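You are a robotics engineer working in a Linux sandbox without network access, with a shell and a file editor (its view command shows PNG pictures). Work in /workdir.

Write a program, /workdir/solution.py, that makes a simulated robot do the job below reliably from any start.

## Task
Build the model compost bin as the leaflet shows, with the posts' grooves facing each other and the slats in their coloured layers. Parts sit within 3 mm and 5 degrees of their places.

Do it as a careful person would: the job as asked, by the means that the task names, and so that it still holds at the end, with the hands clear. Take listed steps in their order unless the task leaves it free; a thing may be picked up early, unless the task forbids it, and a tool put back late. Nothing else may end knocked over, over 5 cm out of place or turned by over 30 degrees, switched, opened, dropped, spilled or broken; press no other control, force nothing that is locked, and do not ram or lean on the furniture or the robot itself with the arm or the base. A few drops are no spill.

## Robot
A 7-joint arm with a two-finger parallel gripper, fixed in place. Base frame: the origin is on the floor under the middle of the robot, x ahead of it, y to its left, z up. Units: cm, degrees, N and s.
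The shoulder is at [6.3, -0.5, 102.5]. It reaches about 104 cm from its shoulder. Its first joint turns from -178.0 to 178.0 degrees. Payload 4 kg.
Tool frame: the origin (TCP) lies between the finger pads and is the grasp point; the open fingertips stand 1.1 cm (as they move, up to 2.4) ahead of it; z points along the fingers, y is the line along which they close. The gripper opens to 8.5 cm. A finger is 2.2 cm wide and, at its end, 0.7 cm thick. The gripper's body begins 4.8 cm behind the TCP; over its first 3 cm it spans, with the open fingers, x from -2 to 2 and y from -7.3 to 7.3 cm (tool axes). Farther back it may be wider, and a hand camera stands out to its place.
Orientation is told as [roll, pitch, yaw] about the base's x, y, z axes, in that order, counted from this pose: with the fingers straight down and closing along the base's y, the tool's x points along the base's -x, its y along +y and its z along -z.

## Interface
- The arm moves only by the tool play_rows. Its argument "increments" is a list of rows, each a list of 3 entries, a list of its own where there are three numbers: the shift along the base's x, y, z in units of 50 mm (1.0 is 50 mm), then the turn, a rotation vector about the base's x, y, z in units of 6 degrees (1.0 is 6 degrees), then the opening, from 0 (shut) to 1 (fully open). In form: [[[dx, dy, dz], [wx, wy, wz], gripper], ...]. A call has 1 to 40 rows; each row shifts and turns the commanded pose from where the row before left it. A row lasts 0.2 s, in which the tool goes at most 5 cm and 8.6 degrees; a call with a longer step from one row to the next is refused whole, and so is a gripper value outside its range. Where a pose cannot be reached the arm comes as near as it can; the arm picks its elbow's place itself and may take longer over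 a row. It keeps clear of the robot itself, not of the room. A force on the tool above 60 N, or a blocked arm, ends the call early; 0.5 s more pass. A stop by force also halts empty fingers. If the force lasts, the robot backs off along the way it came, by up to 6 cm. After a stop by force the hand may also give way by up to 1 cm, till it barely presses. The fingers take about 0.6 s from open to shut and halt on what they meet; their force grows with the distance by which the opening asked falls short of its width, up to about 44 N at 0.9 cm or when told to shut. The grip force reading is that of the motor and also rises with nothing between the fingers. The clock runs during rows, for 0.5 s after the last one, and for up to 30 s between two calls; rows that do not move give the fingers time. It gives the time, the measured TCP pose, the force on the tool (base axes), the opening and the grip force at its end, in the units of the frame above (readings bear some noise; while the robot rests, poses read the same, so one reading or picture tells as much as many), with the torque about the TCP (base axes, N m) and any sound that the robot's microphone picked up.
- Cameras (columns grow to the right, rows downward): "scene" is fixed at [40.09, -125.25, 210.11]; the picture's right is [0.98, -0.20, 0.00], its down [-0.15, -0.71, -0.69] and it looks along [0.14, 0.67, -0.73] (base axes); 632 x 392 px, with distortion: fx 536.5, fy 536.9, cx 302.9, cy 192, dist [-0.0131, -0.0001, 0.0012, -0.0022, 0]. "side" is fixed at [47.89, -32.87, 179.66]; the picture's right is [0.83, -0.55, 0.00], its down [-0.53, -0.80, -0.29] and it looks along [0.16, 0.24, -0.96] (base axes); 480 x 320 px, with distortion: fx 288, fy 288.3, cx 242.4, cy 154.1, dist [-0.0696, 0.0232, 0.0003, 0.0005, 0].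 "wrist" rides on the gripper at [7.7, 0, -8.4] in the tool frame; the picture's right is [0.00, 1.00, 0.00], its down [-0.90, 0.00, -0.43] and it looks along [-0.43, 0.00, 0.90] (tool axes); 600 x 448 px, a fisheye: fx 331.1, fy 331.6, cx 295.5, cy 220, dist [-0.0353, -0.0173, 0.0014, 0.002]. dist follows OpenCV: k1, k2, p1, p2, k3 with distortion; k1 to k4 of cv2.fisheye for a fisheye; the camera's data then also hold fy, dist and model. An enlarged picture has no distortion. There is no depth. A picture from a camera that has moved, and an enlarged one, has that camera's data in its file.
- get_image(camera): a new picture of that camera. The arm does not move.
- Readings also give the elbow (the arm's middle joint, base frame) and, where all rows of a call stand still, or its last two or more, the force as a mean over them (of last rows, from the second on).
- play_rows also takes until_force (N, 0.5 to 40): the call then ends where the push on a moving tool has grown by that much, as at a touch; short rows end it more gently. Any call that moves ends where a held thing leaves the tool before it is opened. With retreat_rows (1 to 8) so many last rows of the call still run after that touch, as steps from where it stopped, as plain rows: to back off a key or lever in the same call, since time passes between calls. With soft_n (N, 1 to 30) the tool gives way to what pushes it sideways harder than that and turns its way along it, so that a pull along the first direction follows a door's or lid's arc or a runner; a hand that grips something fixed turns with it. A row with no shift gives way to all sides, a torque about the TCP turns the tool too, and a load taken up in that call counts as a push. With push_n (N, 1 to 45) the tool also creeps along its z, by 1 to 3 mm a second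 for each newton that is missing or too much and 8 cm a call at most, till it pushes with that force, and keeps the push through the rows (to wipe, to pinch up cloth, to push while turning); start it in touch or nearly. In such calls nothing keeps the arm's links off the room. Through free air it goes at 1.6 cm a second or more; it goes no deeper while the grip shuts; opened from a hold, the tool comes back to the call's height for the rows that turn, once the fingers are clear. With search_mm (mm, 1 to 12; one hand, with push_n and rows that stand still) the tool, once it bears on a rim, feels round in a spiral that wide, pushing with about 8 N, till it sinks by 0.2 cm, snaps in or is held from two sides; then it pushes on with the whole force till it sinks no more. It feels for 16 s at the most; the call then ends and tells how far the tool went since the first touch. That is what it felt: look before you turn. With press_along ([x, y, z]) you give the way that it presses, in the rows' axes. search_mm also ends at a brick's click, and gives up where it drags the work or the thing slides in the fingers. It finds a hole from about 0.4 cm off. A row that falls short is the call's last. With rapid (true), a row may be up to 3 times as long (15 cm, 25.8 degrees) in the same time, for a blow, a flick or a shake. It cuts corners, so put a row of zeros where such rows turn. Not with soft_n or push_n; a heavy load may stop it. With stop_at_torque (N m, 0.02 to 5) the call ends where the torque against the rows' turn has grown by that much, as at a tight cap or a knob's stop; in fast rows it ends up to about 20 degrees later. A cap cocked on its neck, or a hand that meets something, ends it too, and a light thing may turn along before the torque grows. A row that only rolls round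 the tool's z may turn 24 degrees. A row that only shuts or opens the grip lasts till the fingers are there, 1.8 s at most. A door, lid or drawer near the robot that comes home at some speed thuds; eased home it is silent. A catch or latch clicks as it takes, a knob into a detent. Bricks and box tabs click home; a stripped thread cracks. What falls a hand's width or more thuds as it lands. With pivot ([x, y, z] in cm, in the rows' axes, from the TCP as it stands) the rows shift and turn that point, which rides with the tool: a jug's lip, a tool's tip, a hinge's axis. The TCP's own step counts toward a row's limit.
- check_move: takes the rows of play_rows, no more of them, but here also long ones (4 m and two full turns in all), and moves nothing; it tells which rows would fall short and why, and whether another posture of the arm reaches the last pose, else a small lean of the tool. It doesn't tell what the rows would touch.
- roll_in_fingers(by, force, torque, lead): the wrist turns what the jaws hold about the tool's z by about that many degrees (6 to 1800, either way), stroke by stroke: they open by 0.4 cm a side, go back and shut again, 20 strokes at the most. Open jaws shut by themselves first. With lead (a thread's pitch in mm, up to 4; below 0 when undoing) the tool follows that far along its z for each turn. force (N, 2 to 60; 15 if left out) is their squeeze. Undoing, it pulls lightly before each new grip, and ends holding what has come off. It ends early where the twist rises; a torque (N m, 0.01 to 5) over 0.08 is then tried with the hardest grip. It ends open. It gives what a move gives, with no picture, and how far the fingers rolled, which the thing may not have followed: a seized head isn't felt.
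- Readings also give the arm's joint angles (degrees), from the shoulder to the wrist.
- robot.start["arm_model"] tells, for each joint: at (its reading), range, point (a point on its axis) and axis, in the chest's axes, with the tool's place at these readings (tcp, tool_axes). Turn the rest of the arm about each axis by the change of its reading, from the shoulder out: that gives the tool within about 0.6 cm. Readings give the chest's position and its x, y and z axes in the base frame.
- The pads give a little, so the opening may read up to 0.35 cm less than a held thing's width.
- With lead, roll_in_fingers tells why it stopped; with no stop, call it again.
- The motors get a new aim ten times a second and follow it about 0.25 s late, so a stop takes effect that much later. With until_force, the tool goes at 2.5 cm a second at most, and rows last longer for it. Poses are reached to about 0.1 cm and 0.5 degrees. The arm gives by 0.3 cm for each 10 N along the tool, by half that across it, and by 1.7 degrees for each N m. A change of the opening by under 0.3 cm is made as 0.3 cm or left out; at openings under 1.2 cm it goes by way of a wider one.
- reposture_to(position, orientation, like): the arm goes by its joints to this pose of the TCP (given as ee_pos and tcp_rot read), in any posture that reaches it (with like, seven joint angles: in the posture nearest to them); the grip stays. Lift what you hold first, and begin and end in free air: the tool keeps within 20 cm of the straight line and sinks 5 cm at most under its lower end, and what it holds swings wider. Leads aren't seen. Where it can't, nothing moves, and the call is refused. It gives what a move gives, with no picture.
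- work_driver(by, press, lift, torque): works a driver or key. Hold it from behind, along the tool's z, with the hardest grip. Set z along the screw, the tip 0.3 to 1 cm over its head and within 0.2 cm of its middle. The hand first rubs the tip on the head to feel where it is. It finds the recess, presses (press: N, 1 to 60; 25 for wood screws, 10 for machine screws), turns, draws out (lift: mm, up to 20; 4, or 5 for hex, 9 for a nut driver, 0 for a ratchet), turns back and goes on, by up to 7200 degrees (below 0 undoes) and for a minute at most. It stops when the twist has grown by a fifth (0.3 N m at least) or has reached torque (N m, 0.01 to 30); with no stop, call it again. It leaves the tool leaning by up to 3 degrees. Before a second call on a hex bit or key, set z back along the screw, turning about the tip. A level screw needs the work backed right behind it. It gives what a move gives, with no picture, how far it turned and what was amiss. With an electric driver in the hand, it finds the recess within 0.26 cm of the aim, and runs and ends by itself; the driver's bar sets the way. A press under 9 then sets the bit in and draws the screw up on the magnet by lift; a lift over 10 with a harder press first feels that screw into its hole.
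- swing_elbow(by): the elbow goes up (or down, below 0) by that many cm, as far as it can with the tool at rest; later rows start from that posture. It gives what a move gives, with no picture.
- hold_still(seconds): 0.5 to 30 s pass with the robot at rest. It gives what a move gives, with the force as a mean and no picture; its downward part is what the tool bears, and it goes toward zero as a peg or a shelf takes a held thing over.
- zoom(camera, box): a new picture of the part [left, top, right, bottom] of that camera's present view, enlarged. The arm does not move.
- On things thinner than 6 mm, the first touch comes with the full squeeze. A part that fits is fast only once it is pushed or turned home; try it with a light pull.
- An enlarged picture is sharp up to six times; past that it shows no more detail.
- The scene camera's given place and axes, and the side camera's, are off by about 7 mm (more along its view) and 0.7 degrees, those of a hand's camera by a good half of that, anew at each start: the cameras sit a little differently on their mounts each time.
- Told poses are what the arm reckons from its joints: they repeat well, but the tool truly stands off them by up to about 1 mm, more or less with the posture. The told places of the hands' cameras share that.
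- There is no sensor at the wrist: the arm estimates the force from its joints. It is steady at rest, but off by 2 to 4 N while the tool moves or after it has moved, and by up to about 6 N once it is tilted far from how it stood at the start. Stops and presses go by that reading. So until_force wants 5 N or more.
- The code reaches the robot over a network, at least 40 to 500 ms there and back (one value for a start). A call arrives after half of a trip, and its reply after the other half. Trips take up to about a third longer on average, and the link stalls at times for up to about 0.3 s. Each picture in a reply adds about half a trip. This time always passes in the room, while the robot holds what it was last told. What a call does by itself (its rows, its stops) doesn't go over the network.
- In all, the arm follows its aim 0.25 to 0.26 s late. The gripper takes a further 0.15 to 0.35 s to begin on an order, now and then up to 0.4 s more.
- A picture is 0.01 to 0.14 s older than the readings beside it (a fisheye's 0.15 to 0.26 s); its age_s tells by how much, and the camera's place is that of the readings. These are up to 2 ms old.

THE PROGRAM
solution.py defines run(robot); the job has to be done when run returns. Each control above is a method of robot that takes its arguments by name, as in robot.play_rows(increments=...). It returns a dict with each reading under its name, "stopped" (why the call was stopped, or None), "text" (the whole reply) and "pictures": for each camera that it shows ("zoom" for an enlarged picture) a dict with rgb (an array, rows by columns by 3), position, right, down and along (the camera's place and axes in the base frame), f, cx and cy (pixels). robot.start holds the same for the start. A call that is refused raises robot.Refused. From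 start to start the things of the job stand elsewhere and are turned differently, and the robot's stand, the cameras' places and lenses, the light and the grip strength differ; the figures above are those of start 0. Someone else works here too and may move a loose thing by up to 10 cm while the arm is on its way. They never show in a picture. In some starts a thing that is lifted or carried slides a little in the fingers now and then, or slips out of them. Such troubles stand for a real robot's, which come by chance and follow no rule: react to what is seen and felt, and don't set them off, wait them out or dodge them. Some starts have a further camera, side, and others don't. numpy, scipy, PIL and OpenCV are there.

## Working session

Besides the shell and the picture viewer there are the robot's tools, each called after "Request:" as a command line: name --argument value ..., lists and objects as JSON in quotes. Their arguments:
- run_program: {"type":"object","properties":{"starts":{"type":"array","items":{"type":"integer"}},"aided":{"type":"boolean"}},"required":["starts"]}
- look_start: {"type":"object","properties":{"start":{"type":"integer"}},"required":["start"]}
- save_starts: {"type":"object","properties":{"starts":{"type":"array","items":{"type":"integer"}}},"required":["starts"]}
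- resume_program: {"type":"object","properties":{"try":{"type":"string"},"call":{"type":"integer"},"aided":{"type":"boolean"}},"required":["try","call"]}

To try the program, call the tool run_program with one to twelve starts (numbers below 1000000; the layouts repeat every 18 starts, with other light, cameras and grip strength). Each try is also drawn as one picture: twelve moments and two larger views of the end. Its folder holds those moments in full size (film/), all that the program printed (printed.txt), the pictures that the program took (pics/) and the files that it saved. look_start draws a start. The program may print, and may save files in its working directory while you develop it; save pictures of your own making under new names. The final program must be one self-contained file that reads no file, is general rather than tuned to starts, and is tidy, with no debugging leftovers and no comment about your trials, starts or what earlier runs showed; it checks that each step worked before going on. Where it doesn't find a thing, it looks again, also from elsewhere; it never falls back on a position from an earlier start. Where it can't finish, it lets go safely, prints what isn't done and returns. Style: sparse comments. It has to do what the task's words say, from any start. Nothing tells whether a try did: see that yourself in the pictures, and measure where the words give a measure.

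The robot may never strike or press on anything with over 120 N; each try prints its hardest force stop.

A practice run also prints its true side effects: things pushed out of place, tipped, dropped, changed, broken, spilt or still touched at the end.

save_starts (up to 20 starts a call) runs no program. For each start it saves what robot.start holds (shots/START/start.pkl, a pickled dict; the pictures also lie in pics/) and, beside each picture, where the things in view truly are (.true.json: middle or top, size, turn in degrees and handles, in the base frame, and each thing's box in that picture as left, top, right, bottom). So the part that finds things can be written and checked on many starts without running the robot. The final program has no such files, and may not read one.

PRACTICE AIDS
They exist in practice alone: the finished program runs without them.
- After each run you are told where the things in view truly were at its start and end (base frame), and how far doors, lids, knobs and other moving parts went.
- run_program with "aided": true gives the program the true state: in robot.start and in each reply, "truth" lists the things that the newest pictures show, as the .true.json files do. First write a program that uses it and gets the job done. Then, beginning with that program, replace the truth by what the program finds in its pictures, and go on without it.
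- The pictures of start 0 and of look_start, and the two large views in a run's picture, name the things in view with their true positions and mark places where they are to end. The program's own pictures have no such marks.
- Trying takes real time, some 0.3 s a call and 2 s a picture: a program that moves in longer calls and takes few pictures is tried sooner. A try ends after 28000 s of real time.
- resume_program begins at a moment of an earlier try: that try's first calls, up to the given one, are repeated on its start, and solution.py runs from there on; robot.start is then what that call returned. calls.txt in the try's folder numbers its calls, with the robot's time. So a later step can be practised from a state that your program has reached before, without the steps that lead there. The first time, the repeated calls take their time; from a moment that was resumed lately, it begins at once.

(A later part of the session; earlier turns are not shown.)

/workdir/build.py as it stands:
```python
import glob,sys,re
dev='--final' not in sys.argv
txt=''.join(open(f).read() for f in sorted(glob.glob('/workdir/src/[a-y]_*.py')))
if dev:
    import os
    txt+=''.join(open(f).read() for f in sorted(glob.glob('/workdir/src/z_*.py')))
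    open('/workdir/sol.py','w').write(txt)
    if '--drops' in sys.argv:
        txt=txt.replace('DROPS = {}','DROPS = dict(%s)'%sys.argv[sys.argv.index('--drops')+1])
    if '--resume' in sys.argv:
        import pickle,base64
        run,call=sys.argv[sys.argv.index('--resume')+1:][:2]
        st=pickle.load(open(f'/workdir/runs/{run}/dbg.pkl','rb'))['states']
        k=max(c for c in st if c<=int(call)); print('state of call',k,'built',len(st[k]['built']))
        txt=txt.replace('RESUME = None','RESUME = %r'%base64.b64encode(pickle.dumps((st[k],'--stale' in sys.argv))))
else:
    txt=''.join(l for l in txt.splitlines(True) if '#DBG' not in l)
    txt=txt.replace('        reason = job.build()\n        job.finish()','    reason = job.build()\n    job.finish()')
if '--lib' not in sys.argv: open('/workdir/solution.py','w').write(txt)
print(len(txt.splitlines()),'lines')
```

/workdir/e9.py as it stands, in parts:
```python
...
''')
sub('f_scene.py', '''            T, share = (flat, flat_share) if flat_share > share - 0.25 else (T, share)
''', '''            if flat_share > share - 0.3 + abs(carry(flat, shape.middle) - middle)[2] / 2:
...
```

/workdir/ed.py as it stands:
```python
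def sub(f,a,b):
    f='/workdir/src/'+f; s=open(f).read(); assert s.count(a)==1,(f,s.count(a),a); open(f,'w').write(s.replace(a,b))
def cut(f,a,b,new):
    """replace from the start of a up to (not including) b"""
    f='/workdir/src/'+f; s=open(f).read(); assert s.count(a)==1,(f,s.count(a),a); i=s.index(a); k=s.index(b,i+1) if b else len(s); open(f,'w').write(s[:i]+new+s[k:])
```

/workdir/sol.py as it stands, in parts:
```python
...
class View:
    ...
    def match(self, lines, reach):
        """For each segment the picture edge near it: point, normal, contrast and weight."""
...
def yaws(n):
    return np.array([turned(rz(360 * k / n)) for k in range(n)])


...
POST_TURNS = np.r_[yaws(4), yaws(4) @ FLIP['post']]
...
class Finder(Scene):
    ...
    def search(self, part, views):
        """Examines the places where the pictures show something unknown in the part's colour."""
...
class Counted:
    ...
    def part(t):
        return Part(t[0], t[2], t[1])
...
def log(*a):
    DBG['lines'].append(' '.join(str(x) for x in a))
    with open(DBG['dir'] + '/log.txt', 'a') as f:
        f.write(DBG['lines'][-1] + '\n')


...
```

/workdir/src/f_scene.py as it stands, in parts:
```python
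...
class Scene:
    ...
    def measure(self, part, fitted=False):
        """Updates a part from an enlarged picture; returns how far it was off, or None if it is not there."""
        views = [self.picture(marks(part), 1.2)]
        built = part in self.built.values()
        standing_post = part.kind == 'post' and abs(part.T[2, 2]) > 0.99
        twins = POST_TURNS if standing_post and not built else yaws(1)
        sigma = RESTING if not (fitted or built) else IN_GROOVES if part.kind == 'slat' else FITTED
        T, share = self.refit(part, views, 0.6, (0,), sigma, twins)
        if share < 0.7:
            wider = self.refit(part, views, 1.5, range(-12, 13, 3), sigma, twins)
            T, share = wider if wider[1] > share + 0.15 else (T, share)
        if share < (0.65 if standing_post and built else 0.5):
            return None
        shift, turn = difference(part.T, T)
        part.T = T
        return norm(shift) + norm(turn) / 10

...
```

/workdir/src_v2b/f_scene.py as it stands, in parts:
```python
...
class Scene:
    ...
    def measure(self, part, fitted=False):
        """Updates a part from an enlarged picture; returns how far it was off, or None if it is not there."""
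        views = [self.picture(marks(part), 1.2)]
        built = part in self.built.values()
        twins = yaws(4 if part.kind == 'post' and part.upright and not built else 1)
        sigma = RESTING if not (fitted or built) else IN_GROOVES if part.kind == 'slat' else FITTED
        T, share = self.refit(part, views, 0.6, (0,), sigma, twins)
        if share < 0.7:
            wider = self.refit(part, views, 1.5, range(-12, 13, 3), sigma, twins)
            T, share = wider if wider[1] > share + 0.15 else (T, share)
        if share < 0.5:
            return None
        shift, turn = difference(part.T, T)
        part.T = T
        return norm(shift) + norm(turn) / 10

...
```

```bash
cd /workdir && sed -n '372,402p' runs/020_start41/log.txt | grep -v "colour" | cut -c1-190; echo; sed -n '262,279p' runs/020_start36/log.txt | cut -c1-190; echo; sed -n '590,605p' runs/020_start39/log.txt | grep -v colour | cut -c1-190
```

```text
  [044] refit brown slat share 0.83 shot 64 [43.65 20.97 74.44] 89.9 moved [ 0.09 -0.03  0.03 -0.1  -0.02 -0.03]
  [045] refit brown slat share 0.94 shot 65 [43.63 20.97 74.49] 89.8 moved [-0.02  0.    0.05 -0.21 -0.01 -0.04]
  closed 0.59 20.0 [-0.1  0.9  1.1] [-0.    0.07 -0.06  0.01  0.04  0.02]
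   carry 31 heights 3.1 8.1 22.9
  [046] refit post share 0.98 shot 66 [50.26 -7.18 74.83] 0.4 moved [-0.11  0.03  0.02  0.01 -0.05  0.89]
  [047] refit post share 1.00 shot 67 [64.31 -7.02 74.81] 90.3 moved [ 0.06 -0.04 -0.04 -0.09  0.02 -0.08]
     tight 0.83 loose 0.94 [-0.1   0.02  0.18  0.   -1.25  0.13]
  [048] grip brown slat share 0.94 shot 68 [ 57.12 -10.57  96.73] 0.7 moved [-0.1   0.02  0.18  0.   -1.25  0.13]
   settled 1 0.026
    h 9.15 [-0.    0.02 -0.04 -0.22 -0.25 -0.07] [1.4 1.3 4. ] [-0.12, 0.02, 0.09]
    h 7.55 [ 0.01 -0.01  0.01 -0.03 -0.15 -0.02] [ 2.5 -1.8  4. ] [0.41, 0.21, 0.1]
    h 5.95 [ 0.02  0.03 -0.12 -0.03  0.05 -0.02] [ 0.5 -0.7  0.4] [0.23, 0.02, 0.15]
    h 4.35 [-0.    0.03 -0.16 -0.03  0.05 -0.02] [ 1.4 -0.3  1.8] [0.17, 0.0, 0.07]
    h 2.75 [-0.04  0.05 -0.2  -0.03  0.15 -0.02] [0.3 1.6 0.5] [-0.03, -0.1, 0.14]
    h 1.15 [-0.02  0.05  0.12 -0.04  0.35 -0.02] [-1.3 -0.1  5. ] [-0.07, 0.21, 0.22]
  lowered to 1.40 (0, 0)
  [049] refit post share 1.00 shot 69 [50.23 -7.12 74.85] 0.5 moved [-0.03  0.06  0.01  0.06  0.08  0.04]
  [050] refit post share 0.98 shot 70 [64.29 -7.02 74.88] 90.9 moved [-0.02 -0.01  0.07 -0.1  -0.03  0.59]
     tight 0.47 loose 0.82 [-0.23  0.   -0.5   0.04 16.34  0.09]
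  [051] grip brown slat share 0.82 shot 71 [ 58.05 -14.03  91.14] 0.6 moved [-0.23  0.   -0.5   0.04 16.34  0.09]
   settled 0 0.017
    h 9.15 [ 0.01  0.02 -0.11 -0.2   0.01 -0.02] [ 2.5 -0.1  1.1] [0.12, 0.08, 0.12]
    h 7.55 [ 0.02 -0.   -0.16 -0.2   0.01 -0.02] [ 2.2 -0.3  0. ] [0.28, 0.2, 0.0]
    h 5.95 [ 0.01  0.01 -0.16 -0.2   0.01 -0.02] [ 0.9 -0.3  0.7] [0.06, 0.01, 0.06]
    h 4.35 [-0.03 -0.   -0.14 -0.2   0.01 -0.02] [2.4 0.3 0.6] [0.19, 0.1, 0.01]
    h 2.75 [ 0.01  0.01 -0.2  -0.2   0.01 -0.02] [1.1 0.6 1.6] [0.0, -0.01, 0.21]
    h 1.15 [ 0.06 -0.02  0.13 -0.19 -0.79 -0.02] [-0.6  0.7  7.6] [0.03, -0.29, 0.18]
    h -0.25 [ 0.1  -0.04  0.45 -0.18 -1.99 -0.02] [-4.6  0.1 12.3] [0.2, -0.98, 0.15]

        colour post 0.87 edges 0.82
        colour post 0.87 edges 0.77
        colour post 0.87 edges 0.80
        colour post 0.87 edges 0.85
        colour post 0.87 edges 0.67
        colour post 0.87 edges 0.79
        colour post 0.87 edges 0.91
        colour post 0.87 edges 0.80
        colour post 0.87 edges 0.82
        colour post 0.87 edges 0.77
        colour post 0.87 edges 0.80
        colour post 0.87 edges 0.85
        colour post 0.87 edges 0.82
        colour post 0.07 edges 0.24
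        colour post 0.87 edges 0.91
  [018] examine post share 0.91 shot 41 [ 70.66 -16.95  74.82] 86.2 moved [ 0.03  0.04  0.03  0.19 -0.08 90.4 ]
   keep post 0.91 gap -1.01 [ 70.65 -16.95  80.37] [0.07 1.   0.  ] [-0. -0.  1.] 
  adopted ('post', 0) 0.13 [-0.01  0.    0.13  0.05 -0.11 -0.24]

    h -0.25 [ 0.04 -0.    0.46  0.07 -0.43 -0.03] [-0.3  0.1  9.8] [0.03, -0.12, 0.26]
  lowered to 0.23 (0, 0)
  [087] refit yellow slat share 0.79 shot 117 [49.53 -9.66 83.05] 90.4 moved [-0.02  0.05  0.38  0.7   0.02 -0.04]
   lump yellow slat [49.53 -9.68 77.86] shots 117 120 (array([49.63, -9.93, 83.98]), array([ 0.01,  1.  , -0.08]))
  [088] examine yellow slat share 0.77 shot 120 [49.53 -9.74 82.95] 90.5 moved [ -1.54   0.45   0.78 -99.96  -0.48 149.08]
   keep yellow slat 0.77 gap -0.62 [49.5  -9.75 84.55] [-0.01  1.    0.01] [-0.02 -0.01  1.  ] 
  adopted ('slat', 3, 2) 0.33 [-0.03 -0.03  0.29  0.32 -0.97 -0.01]
== ('slat', 1, 2) yellow slat [68.5  26.65 75.98] z0 cost 0.1 leans 0 0 w 0.6 [0.   0.   3.82] t 1226.2 real 1156 call 571
```

```bash
cd /workdir && sed -n '240,258p' runs/020_start36/log.txt | cut -c1-190 | grep -v "    h "; python - <<'EOF'
import glob,re,collections
st=collections.defaultdict(list)
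for f in sorted(glob.glob('/workdir/runs/01[79]_*/log.txt')+glob.glob('/workdir/runs/020_*/log.txt')):
    kind=None; tries=[]; last=''
    def flush():
        if kind and tries: st[kind].append((f.split('/')[-2],tries[:]))
    for l in open(f):
        if l.startswith('=='):
            flush(); tries=[]; m=re.match(r"== \('(\w+)'",l); kind=m.group(1) if m else None
        m=re.search(r'lowered to (\S+)',l)
        if m: tries.append(float(m.group(1)))
    flush()
for k,v in st.items():
    print(k,len(v),'multi',[(r[4:],t) for r,t in v if len(t)>1])
    import numpy as np
    fin=np.array([t[-1] for r,t in v if t[-1]<0.9]); print('   final',np.percentile(fin,[0,5,50,95,100]),np.sort(fin)[-6:])
EOF
grep -h "adopted" runs/01[79]_*/log.txt runs/020_*/log.txt | python -c "
import sys,re,collections,numpy as np
d=collections.defaultdict(list)
for l in sys.stdin:
    m=re.search(r\"\('(\w+)'.*\) (\S+) \[(.*)\]\",l); d[m.group(1)].append([float(m.group(2))]+[float(x) for x in m.group(3).split()])
np.set_printoptions(precision=2,suppress=True)
for k,v in d.items():
    v=np.array(v); print(k,len(v),'mean',v.mean(0),'sd',v.std(0),'top z',np.sort(v[:,3])[-5:],'top off',np.sort(v[:,0])[-5:])
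"
```

```text
  lowered to 0.08 (0, 0)
        colour post 0.88 edges 0.94
        colour post 0.88 edges 0.94
        colour post 0.88 edges 0.87
        colour post 0.88 edges 0.95
        colour post 0.88 edges 0.95
  [017] refit post share 0.95 shot 37 [ 70.65 -16.94  85.85] -93.8 moved [ -0.01   0.05  11.15 179.55 -11.44  -0.07]
   lump post [ 70.64 -16.95  81.75] shots 37 41 (array([ 70.81, -16.96,  81.49]), array([-0.  , -0.02,  1.  ]))
        colour post 0.87 edges 0.79
        colour post 0.87 edges 0.91
        colour post 0.87 edges 0.80
        colour post 0.87 edges 0.67
        colour post 0.87 edges 0.77
        colour post 0.87 edges 0.80
        colour post 0.87 edges 0.85
        colour post 0.87 edges 0.82
        colour post 0.87 edges 0.67
post 110 multi [('start15', [1.44, 0.08]), ('start6', [1.42, 0.02]), ('start6', [1.3, -0.08]), ('start40', [1.51, 0.09])]
   final [-0.08   0.04   0.1    0.146  0.57 ] [0.15 0.15 0.15 0.16 0.19 0.57]
tube 27 multi [('start4', [1.3, 2.32, -0.03]), ('start1', [1.34, -0.04]), ('start16', [1.35, -0.1]), ('start17', [2.26, -0.11]), ('start39', [1.44, 0.06]), ('start40', [1.32, -0.08])]
   final [-0.28  -0.127 -0.03   0.08   0.1  ] [0.05 0.06 0.08 0.08 0.08 0.1 ]
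slat 299 multi [('start3', [3.13, -0.07]), ('start5', [2.17, 1.56, 0.34]), ('start15', [7.99, 8.04, 9.54, 9.55, 9.73, 3.01, 9.47, 9.59]), ('start6', [3.0, 0.15]), ('start6', [1.82, 0.35]), ('start6', [1.69, 1.65, 1.74, -0.14]), ('start6', [1.91, 0.45]), ('start6', [1.43, 0.36]), ('start41', [1.4, 0.25]), ('start42', [3.1, 3.1, 2.75, 3.11, 3.09, 3.1, 6.29, 5.29]), ('start49', [2.04, 1.49, 9.38, 3.01, 2.21, 3.04, 9.4, 3.03]), ('start52', [7.78, 0.08])]
   final [-0.18 -0.11 -0.05  0.2   0.52] [0.37 0.38 0.45 0.48 0.51 0.52]
lid 31 multi [('start6', [1.69, 1.71, 1.71, 1.69, 3.4, 1.63, 3.32, 3.37]), ('start6', [3.5, 3.3, 1.74, 3.26, 1.74, 3.33, 1.89, 3.38]), ('start6', [1.74, 1.62, 0.67]), ('start6', [3.34, 3.31, 3.32, 0.61]), ('start6', [2.43, 3.69, 3.32, 3.35, 3.37, 3.3, 3.31, 3.21]), ('start6', [3.32, 3.32, 3.35, 3.32, 3.38, 3.31, 3.33, 3.31]), ('start6', [3.33, 3.37, 3.34, 3.36, 3.37, 3.29, 3.33, 3.33]), ('start6', [3.3, 3.27, 3.35, 2.35, 0.77])]
   final [-0.04 -0.03 -0.    0.7   0.77] [0.37 0.49 0.61 0.67 0.71 0.77]
thermometer 21 multi [('start5', [7.03, 7.04, 0.03])]
   final [-0.11 -0.07  0.07  0.16  0.2 ] [0.12 0.12 0.12 0.13 0.16 0.2 ]
post 108 mean [ 0.1   0.02 -0.01  0.08  0.01 -0.02 -0.03] sd [0.03 0.03 0.04 0.04 0.09 0.07 0.35] top z [0.13 0.13 0.14 0.15 0.15] top off [0.16 0.16 0.16 0.16 0.17]
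tube 28 mean [ 0.12 -0.    0.    0.05  0.05  0.04  0.05] sd [0.04 0.05 0.06 0.04 0.22 0.21 4.07] top z [0.07 0.07 0.08 0.1  0.16] top off [0.15 0.16 0.17 0.17 0.32]
slat 290 mean [ 0.12  0.02  0.    0.08 -0.01  0.01 -0.  ] sd [0.07 0.05 0.05 0.07 0.11 0.12 0.18] top z [0.22 0.23 0.28 0.29 0.34] top off [0.35 0.37 0.38 0.39 0.39]
lid 21 mean [ 0.1   0.02 -0.   -0.02  0.06 -0.05  0.06] sd [0.03 0.03 0.05 0.02 0.07 0.09 0.33] top z [ 0.   -0.    0.01  0.01  0.02] top off [0.12 0.13 0.14 0.15 0.18]
thermometer 21 mean [ 0.1   0.01 -0.   -0.02 -0.06  0.01 -0.06] sd [0.03 0.05 0.04 0.05 0.2  0.14 0.98] top z [0.02 0.04 0.04 0.05 0.05] top off [0.12 0.13 0.14 0.14 0.16]
```

```bash
cd /workdir && cat > e10.py <<'EOF'
from ed import *
sub('f_scene.py', '''        standing_post = part.kind == 'post' and abs(part.T[2, 2]) > 0.99
        twins = POST_TURNS if standing_post and not built else yaws(1)
''', '''        twins = yaws(4 if part.kind == 'post' and part.upright and not built else 1)
''')
sub('f_scene.py', '''        if share < (0.65 if standing_post and built else 0.5):
            return None
''', '''        # A post that is upside down, or has risen in its socket, still matches in good part.
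        if share < (0.5 if part.kind != 'post' else 0.8 if fitted else 0.65 if built else 0.5):
            return None
''')
EOF
python e10.py; python build.py; rm -rf src_v2c; cp -r src src_v2c; cat > an.sh <<'EOF'
#!/bin/bash
# short account of the unusual events in runs
for r in "$@"; do echo "-- $r"; grep -n "TROUBLE\|keep\|lowered to [1-9]\|^== rest\|^== drag" runs/$r/log.txt | grep -v "^1[0-9][0-9]:   keep thermometer" | sed -E 's/ real [0-9]+//; s/ +/ /g' | cut -c1-135; done
EOF
chmod +x an.sh
```

```text
2208 lines
```

Request:
run_program --starts '[57,58,59,60,61,62,67,70,71,63,64,66]'

```text
start 57: the program ran to its end; ended at 1306 s after 615 calls; force stops 0; side effects: none; picture: runs/021_start57/film.png
truly, at the start (base frame, cm): compost bin base middle [56.6, -9.6, 75.1], turned 90.0 degrees; brown slat middle [68.5, 11.0, 76.0], turned -90.0 degrees; brown slat middle [73.5, 11.0, 76.0], turned -90.0 degrees; brown slat middle [48.5, 11.0, 76.0], turned -90.0 degrees; brown slat middle [53.5, 11.0, 76.0], turned -90.0 degrees; green slat middle [53.5, 26.7, 76.0], turned -90.0 degrees; green slat middle [58.5, 26.7, 76.0], turned -90.0 degrees; green slat middle [63.5, 26.7, 76.0], turned -90.0 degrees; green slat middle [63.5, 11.0, 76.0], turned -90.0 degrees; yellow slat middle [48.5, 26.7, 76.0], turned -90.0 degrees; yellow slat middle [73.5, 26.7, 76.0], turned -90.0 degrees; yellow slat middle [58.5, 11.0, 76.0], turned -90.0 degrees; yellow slat middle [68.5, 26.7, 76.0], turned -90.0 degrees; grooved post middle [48.4, -27.2, 79.9], turned -4.0 degrees; grooved post middle [48.0, -34.0, 79.9], turned -94.0 degrees; grooved post middle [47.5, -40.8, 79.9], turned 176.0 degrees
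truly, at the end (base frame, cm): compost bin base middle [56.6, -9.6, 75.1], turned 90.0 degrees; brown slat middle [49.6, -9.8, 77.8], turned 91.0 degrees; brown slat middle [63.6, -9.5, 77.8], turned 90.0 degrees; brown slat middle [56.5, -2.7, 77.8], turned -179.0 degrees; brown slat middle [56.7, -16.7, 77.8], turned -179.0 degrees; green slat middle [56.6, -2.7, 81.0], turned 1.0 degrees; green slat middle [63.6, -9.6, 81.0], turned 90.0 degrees; green slat middle [49.6, -9.8, 81.0], turned 91.0 degrees; green slat middle [56.7, -16.6, 81.0], turned -179.0 degrees; yellow slat middle [56.7, -16.6, 84.2], turned -179.0 degrees; yellow slat middle [49.7, -9.8, 84.2], turned 91.0 degrees; yellow slat middle [63.6, -9.5, 84.2], turned -89.0 degrees; grooved post middle [63.6, -2.6, 80.3], turned -179.0 degrees; grooved post middle [49.5, -2.7, 80.3], turned -90.0 degrees; grooved post middle [49.7, -16.7, 80.3], turned 0.0 degrees; grooved post middle [63.7, -16.6, 80.3], turned 90.0 degrees
trouble: a part slipped out of the fingers
built 19 real 1368 s waiting 933 sim 1305.6 pics 129

start 58: the program ran to its end; ended at 1459 s after 677 calls; force stops 0; side effects: none; picture: runs/021_start58/film.png
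truly, at the start (base frame, cm): compost bin base middle [53.7, -14.7, 75.1], turned -93.0 degrees; brown slat middle [63.5, 6.0, 76.0], turned -90.0 degrees; brown slat middle [68.5, 6.0, 76.0], turned -90.0 degrees; brown slat middle [43.5, 6.0, 76.0], turned -90.0 degrees; brown slat middle [48.5, 6.0, 76.0], turned -90.0 degrees; green slat middle [48.5, 21.7, 76.0], turned -90.0 degrees; green slat middle [53.5, 21.7, 76.0], turned -90.0 degrees; green slat middle [58.5, 21.7, 76.0], turned -90.0 degrees; green slat middle [58.5, 6.0, 76.0], turned -90.0 degrees; yellow slat middle [43.5, 21.7, 76.0], turned -90.0 degrees; yellow slat middle [68.5, 21.7, 76.0], turned -90.0 degrees; yellow slat middle [53.5, 6.0, 76.0], turned -90.0 degrees; yellow slat middle [63.5, 21.7, 76.0], turned -90.0 degrees; grooved post middle [41.9, -31.9, 79.9], turned -2.0 degrees; grooved post middle [41.6, -38.7, 79.9], turned -92.0 degrees; grooved post middle [41.4, -45.5, 79.9], turned 178.0 degrees
truly, at the end (base frame, cm): compost bin base middle [53.7, -14.7, 75.1], turned -93.0 degrees; brown slat middle [46.7, -14.3, 77.8], turned 87.0 degrees; brown slat middle [60.6, -15.1, 77.8], turned -93.0 degrees; brown slat middle [53.3, -21.7, 77.8], turned -3.0 degrees; brown slat middle [54.0, -7.7, 77.8], turned 177.0 degrees; green slat middle [54.1, -7.8, 81.0], turned -3.0 degrees; green slat middle [53.2, -21.7, 81.0], turned 177.0 degrees; green slat middle [46.7, -14.3, 81.0], turned 87.0 degrees; green slat middle [60.6, -15.2, 81.0], turned -93.0 degrees; yellow slat middle [53.2, -21.7, 84.2], turned -3.0 degrees; yellow slat middle [46.6, -14.3, 84.2], turned -93.0 degrees; yellow slat middle [60.7, -15.1, 84.2], turned -93.0 degrees; yellow slat middle [54.0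, -7.8, 84.2], turned -3.0 degrees; grooved post middle [60.3, -22.1, 80.3], turned 87.0 degrees; grooved post middle [46.3, -21.3, 80.3], turned -4.0 degrees; grooved post middle [47.0, -7.3, 80.3], turned -93.0 degrees
built 19 real 1483 s waiting 1021 sim 1459.4 pics 133

start 59: the program ran to its end; ended at 1278 s after 625 calls; force stops 0; side effects: none; picture: runs/021_start59/film.png
truly, at the start (base frame, cm): compost bin base middle [57.1, 0.0, 75.1], turned -89.0 degrees; brown slat middle [63.5, 21.0, 76.0], turned -90.0 degrees; brown slat middle [68.5, 21.0, 76.0], turned -90.0 degrees; brown slat middle [43.5, 21.0, 76.0], turned -90.0 degrees; brown slat middle [48.5, 21.0, 76.0], turned -90.0 degrees; green slat middle [48.5, 36.7, 76.0], turned -90.0 degrees; green slat middle [53.5, 36.7, 76.0], turned -90.0 degrees; green slat middle [58.5, 36.7, 76.0], turned -90.0 degrees; green slat middle [58.5, 21.0, 76.0], turned -90.0 degrees; yellow slat middle [43.5, 36.7, 76.0], turned -90.0 degrees; yellow slat middle [68.5, 36.7, 76.0], turned -90.0 degrees; yellow slat middle [53.5, 21.0, 76.0], turned -90.0 degrees; yellow slat middle [63.5, 36.7, 76.0], turned -90.0 degrees; grooved post middle [41.9, -16.3, 79.9], turned -3.0 degrees; grooved post middle [41.5, -23.1, 79.9], turned -93.0 degrees; grooved post middle [41.1, -29.9, 79.9], turned 177.0 degrees
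truly, at the end (base frame, cm): compost bin base middle [57.1, 0.0, 75.1], turned -89.0 degrees; brown slat middle [50.2, -0.1, 77.8], turned -89.0 degrees; brown slat middle [64.1, 0.1, 77.8], turned 90.0 degrees; brown slat middle [57.1, 7.1, 77.8], turned -179.0 degrees; brown slat middle [57.2, -7.0, 77.8], turned -179.0 degrees; green slat middle [57.1, 7.0, 81.0], turned -179.0 degrees; green slat middle [64.1, 0.1, 81.0], turned -90.0 degrees; green slat middle [50.2, -0.1, 81.0], turned 91.0 degrees; green slat middle [57.2, -7.0, 81.0], turned 1.0 degrees; yellow slat middle [57.0, 7.0, 84.2], turned -179.0 degrees; yellow slat middle [50.2, -0.1, 84.2], turned -89.0 degrees; yellow slat middle [57.2, -6.9, 84.2], turned -179.0 degrees; yellow slat middle [64.1, 0.1, 84.2], turned 90.0 degrees; grooved post middle [50.1, 6.9, 80.3], turned -89.0 degrees; grooved post middle [64.2, -6.9, 80.3], turned 91.0 degrees; grooved post middle [64.1, 7.1, 80.3], turned -179.0 degrees
trouble: the lid is not where it was
built 19 real 1357 s waiting 921 sim 1277.6 pics 131

start 60: the program ran to its end; ended at 1318 s after 617 calls; force stops 0; side effects: none; picture: runs/021_start60/film.png
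truly, at the start (base frame, cm): compost bin base middle [49.1, -5.3, 75.1], turned -175.0 degrees; brown slat middle [63.5, 16.0, 76.0], turned -90.0 degrees; brown slat middle [68.5, 16.0, 76.0], turned -90.0 degrees; brown slat middle [43.5, 16.0, 76.0], turned -90.0 degrees; brown slat middle [48.5, 16.0, 76.0], turned -90.0 degrees; green slat middle [48.5, 31.7, 76.0], turned -90.0 degrees; green slat middle [53.5, 31.7, 76.0], turned -90.0 degrees; green slat middle [58.5, 31.7, 76.0], turned -90.0 degrees; green slat middle [58.5, 16.0, 76.0], turned -90.0 degrees; yellow slat middle [43.5, 31.7, 76.0], turned -90.0 degrees; yellow slat middle [68.5, 31.7, 76.0], turned -90.0 degrees; yellow slat middle [53.5, 16.0, 76.0], turned -90.0 degrees; yellow slat middle [63.5, 31.7, 76.0], turned -90.0 degrees; grooved post middle [44.2, -22.0, 79.9], turned 1.0 degrees; grooved post middle [44.3, -28.8, 79.9], turned -89.0 degrees; grooved post middle [44.4, -35.6, 79.9], turned -179.0 degrees
truly, at the end (base frame, cm): compost bin base middle [49.1, -5.3, 75.1], turned -175.0 degrees; brown slat middle [56.1, -4.6, 77.8], turned -85.0 degrees; brown slat middle [42.2, -5.9, 77.8], turned 95.0 degrees; brown slat middle [49.8, -12.3, 77.8], turned -175.0 degrees; brown slat middle [48.6, 1.7, 77.8], turned -175.0 degrees; green slat middle [48.6, 1.7, 81.0], turned 5.0 degrees; green slat middle [56.1, -4.7, 81.0], turned -85.0 degrees; green slat middle [42.2, -5.9, 81.0], turned 95.0 degrees; green slat middle [49.8, -12.2, 81.0], turned 5.0 degrees; yellow slat middle [56.1, -4.6, 84.2], turned 95.0 degrees; yellow slat middle [48.5, 1.7, 84.2], turned -175.0 degrees; yellow slat middle [49.8, -12.3, 84.2], turned 6.0 degrees; yellow slat middle [42.2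, -6.0, 84.2], turned 96.0 degrees; grooved post middle [41.5, 1.0, 80.3], turned -85.0 degrees; grooved post middle [55.5, 2.3, 80.3], turned -175.0 degrees; grooved post middle [56.8, -11.6, 80.3], turned 95.0 degrees
built 19 real 1361 s waiting 916 sim 1318.0 pics 132

start 61: the program ran to its end; ended at 1377 s after 625 calls; force stops 0; side effects: none; picture: runs/021_start61/film.png
truly, at the start (base frame, cm): compost bin base middle [52.3, -9.0, 75.1], turned -175.0 degrees; brown slat middle [58.5, 11.0, 76.0], turned -90.0 degrees; brown slat middle [63.5, 11.0, 76.0], turned -90.0 degrees; brown slat middle [38.5, 11.0, 76.0], turned -90.0 degrees; brown slat middle [43.5, 11.0, 76.0], turned -90.0 degrees; green slat middle [43.5, 26.7, 76.0], turned -90.0 degrees; green slat middle [48.5, 26.7, 76.0], turned -90.0 degrees; green slat middle [53.5, 26.7, 76.0], turned -90.0 degrees; green slat middle [53.5, 11.0, 76.0], turned -90.0 degrees; yellow slat middle [38.5, 26.7, 76.0], turned -90.0 degrees; yellow slat middle [63.5, 26.7, 76.0], turned -90.0 degrees; yellow slat middle [48.5, 11.0, 76.0], turned -90.0 degrees; yellow slat middle [58.5, 26.7, 76.0], turned -90.0 degrees; grooved post middle [38.7, -25.9, 79.9], turned -8.0 degrees; grooved post middle [37.7, -32.6, 79.9], turned -98.0 degrees; grooved post middle [36.8, -39.3, 79.9], turned 172.0 degrees
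truly, at the end (base frame, cm): compost bin base middle [52.3, -9.0, 75.1], turned -175.0 degrees; brown slat middle [45.4, -9.7, 77.8], turned -85.0 degrees; brown slat middle [59.2, -8.4, 77.8], turned -85.0 degrees; brown slat middle [52.9, -16.0, 77.8], turned -174.0 degrees; brown slat middle [51.7, -2.1, 77.8], turned -175.0 degrees; green slat middle [51.7, -2.1, 81.0], turned 5.0 degrees; green slat middle [59.3, -8.4, 81.0], turned -85.0 degrees; green slat middle [45.4, -9.7, 81.0], turned 95.0 degrees; green slat middle [53.0, -16.0, 81.0], turned -175.0 degrees; yellow slat middle [59.2, -8.4, 84.2], turned -85.0 degrees; yellow slat middle [51.7, -2.1, 84.2], turned 5.0 degrees; yellow slat middle [52.9, -16.0, 84.2], turned -175.0 degrees; yellow slat middle [45.4, -9.7, 84.2], turned 95.0 degrees; grooved post middle [46.0, -16.7, 80.3], turned 5.0 degrees; grooved post middle [44.7, -2.7, 80.3], turned -85.0 degrees; grooved post middle [58.7, -1.4, 80.3], turned -175.0 degrees
built 19 real 1429 s waiting 957 sim 1377.0 pics 134

start 62: the program ran to its end; ended at 1293 s after 635 calls; force stops 0; side effects: none; picture: runs/021_start62/film.png
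truly, at the start (base frame, cm): compost bin base middle [51.7, 0.2, 75.1], turned 9.0 degrees; brown slat middle [62.9, 20.6, 76.0], turned -90.0 degrees; brown slat middle [67.9, 20.6, 76.0], turned -90.0 degrees; brown slat middle [42.9, 20.8, 76.0], turned -90.0 degrees; brown slat middle [47.9, 20.7, 76.0], turned -90.0 degrees; green slat middle [48.0, 36.4, 76.0], turned -90.0 degrees; green slat middle [53.0, 36.4, 76.0], turned -90.0 degrees; green slat middle [58.0, 36.3, 76.0], turned -90.0 degrees; green slat middle [57.9, 20.6, 76.0], turned -90.0 degrees; yellow slat middle [43.0, 36.5, 76.0], turned -90.0 degrees; yellow slat middle [68.0, 36.3, 76.0], turned -90.0 degrees; yellow slat middle [52.9, 20.7, 76.0], turned -90.0 degrees; yellow slat middle [63.0, 36.3, 76.0], turned -90.0 degrees; grooved post middle [42.9, -17.0, 79.9], turned -2.0 degrees; grooved post middle [42.7, -23.8, 79.9], turned -92.0 degrees; grooved post middle [42.4, -30.6, 79.9], turned 178.0 degrees
truly, at the end (base frame, cm): compost bin base middle [51.7, 0.2, 75.1], turned 9.0 degrees; brown slat middle [58.6, 1.3, 77.8], turned 100.0 degrees; brown slat middle [44.8, -0.9, 77.8], turned -81.0 degrees; brown slat middle [52.9, -6.7, 77.8], turned -171.0 degrees; brown slat middle [50.6, 7.1, 77.8], turned -171.0 degrees; green slat middle [50.6, 7.1, 81.0], turned -170.0 degrees; green slat middle [58.6, 1.3, 81.0], turned -81.0 degrees; green slat middle [44.7, -0.9, 81.0], turned 99.0 degrees; green slat middle [52.8, -6.7, 81.0], turned -171.0 degrees; yellow slat middle [52.8, -6.6, 84.2], turned -171.0 degrees; yellow slat middle [50.6, 7.1, 84.2], turned -170.0 degrees; yellow slat middle [58.6, 1.4, 84.2], turned -81.0 degrees; yellow slat middle [44.7, -0.9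, 84.2], turned 99.0 degrees; grooved post middle [43.7, 6.0, 80.3], turned -81.0 degrees; grooved post middle [45.9, -7.8, 80.3], turned 10.0 degrees; grooved post middle [57.5, 8.2, 80.3], turned -171.0 degrees
trouble: the fingers missed the thermometer
built 19 real 1403 s waiting 925 sim 1292.6 pics 129

start 67: the program ran to its end; ended at 1632 s after 641 calls; force stops 0; side effects: none; picture: runs/021_start67/film.png
truly, at the start (base frame, cm): compost bin base middle [55.1, -4.0, 75.1], turned -90.0 degrees; brown slat middle [63.5, 15.9, 76.0], turned -90.0 degrees; brown slat middle [68.5, 15.9, 76.0], turned -90.0 degrees; brown slat middle [43.5, 15.9, 76.0], turned -90.0 degrees; brown slat middle [48.5, 15.9, 76.0], turned -90.0 degrees; green slat middle [48.5, 31.6, 76.0], turned -90.0 degrees; green slat middle [53.5, 31.6, 76.0], turned -90.0 degrees; green slat middle [58.5, 31.6, 76.0], turned -90.0 degrees; green slat middle [58.5, 15.9, 76.0], turned -90.0 degrees; yellow slat middle [43.5, 31.6, 76.0], turned -90.0 degrees; yellow slat middle [68.5, 31.6, 76.0], turned -90.0 degrees; yellow slat middle [53.5, 15.9, 76.0], turned -90.0 degrees; yellow slat middle [63.5, 31.6, 76.0], turned -90.0 degrees; grooved post middle [44.0, -22.4, 79.9], turned -3.0 degrees; grooved post middle [43.6, -29.2, 79.9], turned -93.0 degrees; grooved post middle [43.3, -36.0, 79.9], turned 177.0 degrees
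truly, at the end (base frame, cm): compost bin base middle [55.1, -4.0, 75.1], turned -90.0 degrees; brown slat middle [62.1, -4.0, 77.8], turned 90.0 degrees; brown slat middle [48.1, -4.1, 77.8], turned -90.0 degrees; brown slat middle [55.1, 2.9, 77.8], turned -180.0 degrees; brown slat middle [55.2, -11.1, 77.8], turned -180.0 degrees; green slat middle [55.0, 2.9, 81.0], turned -179.0 degrees; green slat middle [62.1, -4.1, 81.0], turned 90.0 degrees; green slat middle [48.1, -4.1, 81.0], turned -90.0 degrees; green slat middle [55.2, -11.0, 81.0], turned 0.0 degrees; yellow slat middle [62.1, -4.1, 84.2], turned -89.0 degrees; yellow slat middle [48.1, -4.1, 84.2], turned -90.0 degrees; yellow slat middle [55.1, -11.0, 84.2], turned 0.0 degrees; yellow slat middle [55.0, 3.0, 84.2], turned 0.0 degrees; grooved post middle [62.1, -11.0, 80.4], turned 90.0 degrees; grooved post middle [62.1, 3.0, 80.3], turned -180.0 degrees; grooved post middle [48.0, 2.9, 80.3], turned -90.0 degrees
trouble: a part slipped out of the fingers
built 19 real 1530 s waiting 1079 sim 1631.7 pics 130

start 70: the program ran to its end; ended at 1391 s after 621 calls; force stops 0; side effects: none; picture: runs/021_start70/film.png
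truly, at the start (base frame, cm): compost bin base middle [54.5, -19.9, 75.1], turned -98.0 degrees; brown slat middle [63.5, 1.0, 76.0], turned -90.0 degrees; brown slat middle [68.5, 1.0, 76.0], turned -90.0 degrees; brown slat middle [43.5, 1.0, 76.0], turned -90.0 degrees; brown slat middle [48.5, 1.0, 76.0], turned -90.0 degrees; green slat middle [48.5, 16.7, 76.0], turned -90.0 degrees; green slat middle [53.5, 16.7, 76.0], turned -90.0 degrees; green slat middle [58.5, 16.7, 76.0], turned -90.0 degrees; green slat middle [58.5, 1.0, 76.0], turned -90.0 degrees; yellow slat middle [43.5, 16.7, 76.0], turned -90.0 degrees; yellow slat middle [68.5, 16.7, 76.0], turned -90.0 degrees; yellow slat middle [53.5, 1.0, 76.0], turned -90.0 degrees; yellow slat middle [63.5, 16.7, 76.0], turned -90.0 degrees; grooved post middle [43.3, -37.7, 79.9], turned 2.0 degrees; grooved post middle [43.5, -44.5, 79.9], turned -88.0 degrees; grooved post middle [43.7, -51.3, 79.9], turned -178.0 degrees
truly, at the end (base frame, cm): compost bin base middle [54.5, -19.9, 75.1], turned -98.0 degrees; brown slat middle [47.6, -19.0, 77.8], turned 81.0 degrees; brown slat middle [61.5, -20.9, 77.8], turned 81.0 degrees; brown slat middle [55.6, -13.0, 77.8], turned 172.0 degrees; brown slat middle [53.6, -26.9, 77.8], turned 172.0 degrees; green slat middle [55.6, -13.0, 81.0], turned -8.0 degrees; green slat middle [53.5, -26.9, 81.0], turned 172.0 degrees; green slat middle [47.6, -18.9, 81.0], turned 81.0 degrees; green slat middle [61.5, -20.9, 81.0], turned 82.0 degrees; yellow slat middle [61.5, -21.0, 84.2], turned 82.0 degrees; yellow slat middle [47.6, -19.0, 84.2], turned 82.0 degrees; yellow slat middle [55.5, -13.0, 84.2], turned 172.0 degrees; yellow slat middle [53.5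, -26.9, 84.2], turned 172.0 degrees; grooved post middle [62.5, -14.0, 80.3], turned 172.0 degrees; grooved post middle [60.5, -27.9, 80.3], turned 82.0 degrees; grooved post middle [48.6, -12.0, 80.3], turned -98.0 degrees
trouble: a part slipped out of the fingers
built 19 real 1393 s waiting 980 sim 1391.0 pics 130

start 71: the program ran to its end; ended at 1197 s after 580 calls; force stops 0; side effects: none; picture: runs/021_start71/film.png
truly, at the start (base frame, cm): compost bin base middle [64.0, -4.0, 75.1], turned -94.0 degrees; brown slat middle [73.5, 16.0, 76.0], turned -90.0 degrees; brown slat middle [78.5, 16.0, 76.0], turned -90.0 degrees; brown slat middle [53.5, 16.0, 76.0], turned -90.0 degrees; brown slat middle [58.5, 16.0, 76.0], turned -90.0 degrees; green slat middle [58.5, 31.7, 76.0], turned -90.0 degrees; green slat middle [63.5, 31.7, 76.0], turned -90.0 degrees; green slat middle [68.5, 31.7, 76.0], turned -90.0 degrees; green slat middle [68.5, 16.0, 76.0], turned -90.0 degrees; yellow slat middle [53.5, 31.7, 76.0], turned -90.0 degrees; yellow slat middle [78.5, 31.7, 76.0], turned -90.0 degrees; yellow slat middle [63.5, 16.0, 76.0], turned -90.0 degrees; yellow slat middle [73.5, 31.7, 76.0], turned -90.0 degrees; grooved post middle [54.5, -22.3, 79.9], turned -2.0 degrees; grooved post middle [54.2, -29.1, 79.9], turned -92.0 degrees; grooved post middle [54.0, -35.9, 79.9], turned 178.0 degrees
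truly, at the end (base frame, cm): compost bin base middle [64.0, -4.0, 75.1], turned -94.0 degrees; brown slat middle [57.1, -3.5, 77.8], turned 86.0 degrees; brown slat middle [71.1, -4.5, 77.8], turned 86.0 degrees; brown slat middle [63.6, -10.9, 77.8], turned -4.0 degrees; brown slat middle [64.5, 3.0, 77.8], turned 176.0 degrees; green slat middle [64.5, 3.0, 81.0], turned -4.0 degrees; green slat middle [57.1, -3.6, 81.0], turned -94.0 degrees; green slat middle [71.0, -4.5, 81.0], turned 86.0 degrees; green slat middle [63.6, -11.0, 81.0], turned -4.0 degrees; yellow slat middle [63.5, -10.9, 84.2], turned -4.0 degrees; yellow slat middle [57.1, -3.5, 84.2], turned -94.0 degrees; yellow slat middle [71.1, -4.5, 84.2], turned 86.0 degrees; yellow slat middle [64.5, 3.0, 84.2], turned 176.0 degrees; grooved post middle [70.6, -11.4, 80.3], turned 86.0 degrees; grooved post middle [57.6, 3.4, 80.3], turned -94.0 degrees; grooved post middle [71.5, 2.5, 80.3], turned 176.0 degrees
built 19 real 1271 s waiting 847 sim 1196.5 pics 120

start 63: the program ran to its end; ended at 1569 s after 650 calls; force stops 0; side effects: none; picture: runs/021_start63/film.png
truly, at the start (base frame, cm): compost bin base middle [55.1, -9.7, 75.1], turned -97.0 degrees; brown slat middle [63.5, 10.9, 76.0], turned -90.0 degrees; brown slat middle [68.5, 10.9, 76.0], turned -90.0 degrees; brown slat middle [43.5, 10.9, 76.0], turned -90.0 degrees; brown slat middle [48.5, 10.9, 76.0], turned -90.0 degrees; green slat middle [48.5, 26.6, 76.0], turned -90.0 degrees; green slat middle [53.5, 26.6, 76.0], turned -90.0 degrees; green slat middle [58.5, 26.6, 76.0], turned -90.0 degrees; green slat middle [58.5, 10.9, 76.0], turned -90.0 degrees; yellow slat middle [43.5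, 26.6, 76.0], turned -90.0 degrees; yellow slat middle [68.5, 26.6, 76.0], turned -90.0 degrees; yellow slat middle [53.5, 10.9, 76.0], turned -90.0 degrees; yellow slat middle [63.5, 26.6, 76.0], turned -90.0 degrees; grooved post middle [43.0, -26.6, 79.9], turned -2.0 degrees; grooved post middle [42.8, -33.4, 79.9], turned -92.0 degrees; grooved post middle [42.6, -40.2, 79.9], turned 178.0 degrees
truly, at the end (base frame, cm): compost bin base middle [55.1, -9.7, 75.1], turned -97.0 degrees; brown slat middle [62.1, -10.5, 77.8], turned -97.0 degrees; brown slat middle [48.2, -8.9, 77.8], turned -97.0 degrees; brown slat middle [54.3, -16.6, 77.8], turned -7.0 degrees; brown slat middle [56.0, -2.7, 77.8], turned -7.0 degrees; green slat middle [54.4, -16.6, 81.0], turned -7.0 degrees; green slat middle [62.1, -10.5, 81.0], turned 83.0 degrees; green slat middle [48.2, -8.8, 81.0], turned 84.0 degrees; green slat middle [56.0, -2.7, 81.0], turned 173.0 degrees; yellow slat middle [55.9, -2.7, 84.2], turned -7.0 degrees; yellow slat middle [62.1, -10.5, 84.2], turned -97.0 degrees; yellow slat middle [54.4, -16.6, 84.2], turned -7.0 degrees; yellow slat middle [48.2, -8.8, 84.2], turned -97.0 degrees; grooved post middle [47.4, -15.8, 80.3], turned -6.0 degrees; grooved post middle [49.0, -1.9, 80.3], turned -96.0 degrees; grooved post middle [62.9, -3.5, 80.3], turned 173.0 degrees
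trouble: the fingers missed the lid
built 19 real 1577 s waiting 1081 sim 1568.5 pics 135

start 64: the program ran to its end; ended at 1487 s after 668 calls; force stops 0; side effects: none; picture: runs/021_start64/film.png
truly, at the start (base frame, cm): compost bin base middle [57.2, -15.9, 75.1], turned -92.0 degrees; brown slat middle [62.3, 5.1, 76.0], turned -92.0 degrees; brown slat middle [67.3, 5.0, 76.0], turned -92.0 degrees; brown slat middle [42.3, 5.7, 76.0], turned -92.0 degrees; brown slat middle [47.3, 5.6, 76.0], turned -92.0 degrees; green slat middle [47.8, 21.3, 76.0], turned -92.0 degrees; green slat middle [52.8, 21.1, 76.0], turned -92.0 degrees; green slat middle [57.7, 21.0, 76.0], turned -92.0 degrees; green slat middle [57.3, 5.3, 76.0], turned -92.0 degrees; yellow slat middle [42.8, 21.4, 76.0], turned -92.0 degrees; yellow slat middle [67.7, 20.7, 76.0], turned -92.0 degrees; yellow slat middle [52.3, 5.4, 76.0], turned -92.0 degrees; yellow slat middle [62.7, 20.8, 76.0], turned -92.0 degrees; grooved post middle [44.3, -32.9, 79.9], turned -2.0 degrees; grooved post middle [44.1, -39.7, 79.9], turned -92.0 degrees; grooved post middle [43.9, -46.5, 79.9], turned 178.0 degrees
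truly, at the end (base frame, cm): compost bin base middle [57.2, -15.9, 75.1], turned -92.0 degrees; brown slat middle [50.2, -15.7, 77.8], turned -92.0 degrees; brown slat middle [64.3, -16.2, 77.8], turned 88.0 degrees; brown slat middle [57.5, -8.9, 77.8], turned 178.0 degrees; brown slat middle [57.0, -22.9, 77.8], turned 178.0 degrees; green slat middle [57.5, -8.9, 81.0], turned -2.0 degrees; green slat middle [57.0, -22.9, 81.0], turned 178.0 degrees; green slat middle [64.2, -16.1, 81.0], turned -92.0 degrees; green slat middle [50.3, -15.7, 81.0], turned -92.0 degrees; yellow slat middle [64.2, -16.1, 84.2], turned 88.0 degrees; yellow slat middle [57.0, -22.9, 84.2], turned -2.0 degrees; yellow slat middle [57.5, -8.9, 84.2], turned -2.0 degrees; yellow slat middle [50.2, -15.6, 84.2], turned -92.0 degrees; grooved post middle [64.5, -9.1, 80.3], turned 178.0 degrees; grooved post middle [50.5, -8.6, 80.3], turned -92.0 degrees; grooved post middle [50.0, -22.7, 80.3], turned -2.0 degrees
trouble: a part slipped out of the fingers
built 19 real 1563 s waiting 1064 sim 1486.5 pics 139

start 66: the program ran to its end; ended at 2934 s after 1494 calls; force stops 0; side effects: none; picture: runs/021_start66/film.png
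truly, at the start (base frame, cm): compost bin base middle [63.0, -16.5, 75.1], turned -87.0 degrees; brown slat middle [68.3, 5.2, 76.0], turned -93.0 degrees; brown slat middle [73.3, 4.9, 76.0], turned -93.0 degrees; brown slat middle [48.3, 6.2, 76.0], turned -93.0 degrees; brown slat middle [53.3, 5.9, 76.0], turned -93.0 degrees; green slat middle [54.1, 21.6, 76.0], turned -93.0 degrees; green slat middle [59.1, 21.4, 76.0], turned -93.0 degrees; green slat middle [64.1, 21.1, 76.0], turned -93.0 degrees; green slat middle [63.3, 5.4, 76.0], turned -93.0 degrees; yellow slat middle [49.1, 21.9, 76.0], turned -93.0 degrees; yellow slat middle [74.0, 20.6, 76.0], turned -93.0 degrees; yellow slat middle [58.3, 5.7, 76.0], turned -93.0 degrees; yellow slat middle [69.1, 20.9, 76.0], turned -93.0 degrees; grooved post middle [48.5, -32.9, 79.9], turned -1.0 degrees; grooved post middle [48.4, -39.7, 79.9], turned -91.0 degrees; grooved post middle [48.3, -46.5, 79.9], turned 179.0 degrees
truly, at the end (base frame, cm): compost bin base middle [63.0, -16.5, 75.1], turned -87.0 degrees; brown slat middle [68.3, 5.2, 76.0], turned -93.0 degrees; brown slat middle [73.3, 4.9, 76.0], turned -93.0 degrees; brown slat middle [48.3, 6.2, 76.0], turned -93.0 degrees; brown slat middle [53.3, 5.9, 76.0], turned -93.0 degrees; green slat middle [54.1, 21.6, 76.0], turned -93.0 degrees; green slat middle [59.1, 21.4, 76.0], turned -93.0 degrees; green slat middle [64.1, 21.1, 76.0], turned -93.0 degrees; green slat middle [63.3, 5.4, 76.0], turned -93.0 degrees; yellow slat middle [49.1, 21.9, 76.0], turned -93.0 degrees; yellow slat middle [74.0, 20.6, 76.0], turned -93.0 degrees; yellow slat middle [58.3, 5.7, 76.0], turned -93.0 degrees; yellow slat middle [69.1, 20.9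, 76.0], turned -93.0 degrees; grooved post middle [55.7, -9.9, 80.3], turned -86.0 degrees; grooved post middle [70.5, -23.1, 80.3], turned 93.0 degrees; grooved post middle [69.6, -9.1, 80.3], turned -177.0 degrees
trouble: no post is in view
trouble: no post is in view
trouble: no post is in view
trouble: no post is in view
trouble: no post is in view
trouble: no post is in view
built 3 real 2608 s waiting 1637 sim 2933.6 pics 478
Not done (no post is in view): post, tube, brown slat, brown slat, brown slat, brown slat, green slat, green slat, green slat, green slat, yellow slat, yellow slat, yellow slat, yellow slat, lid, thermometer
```

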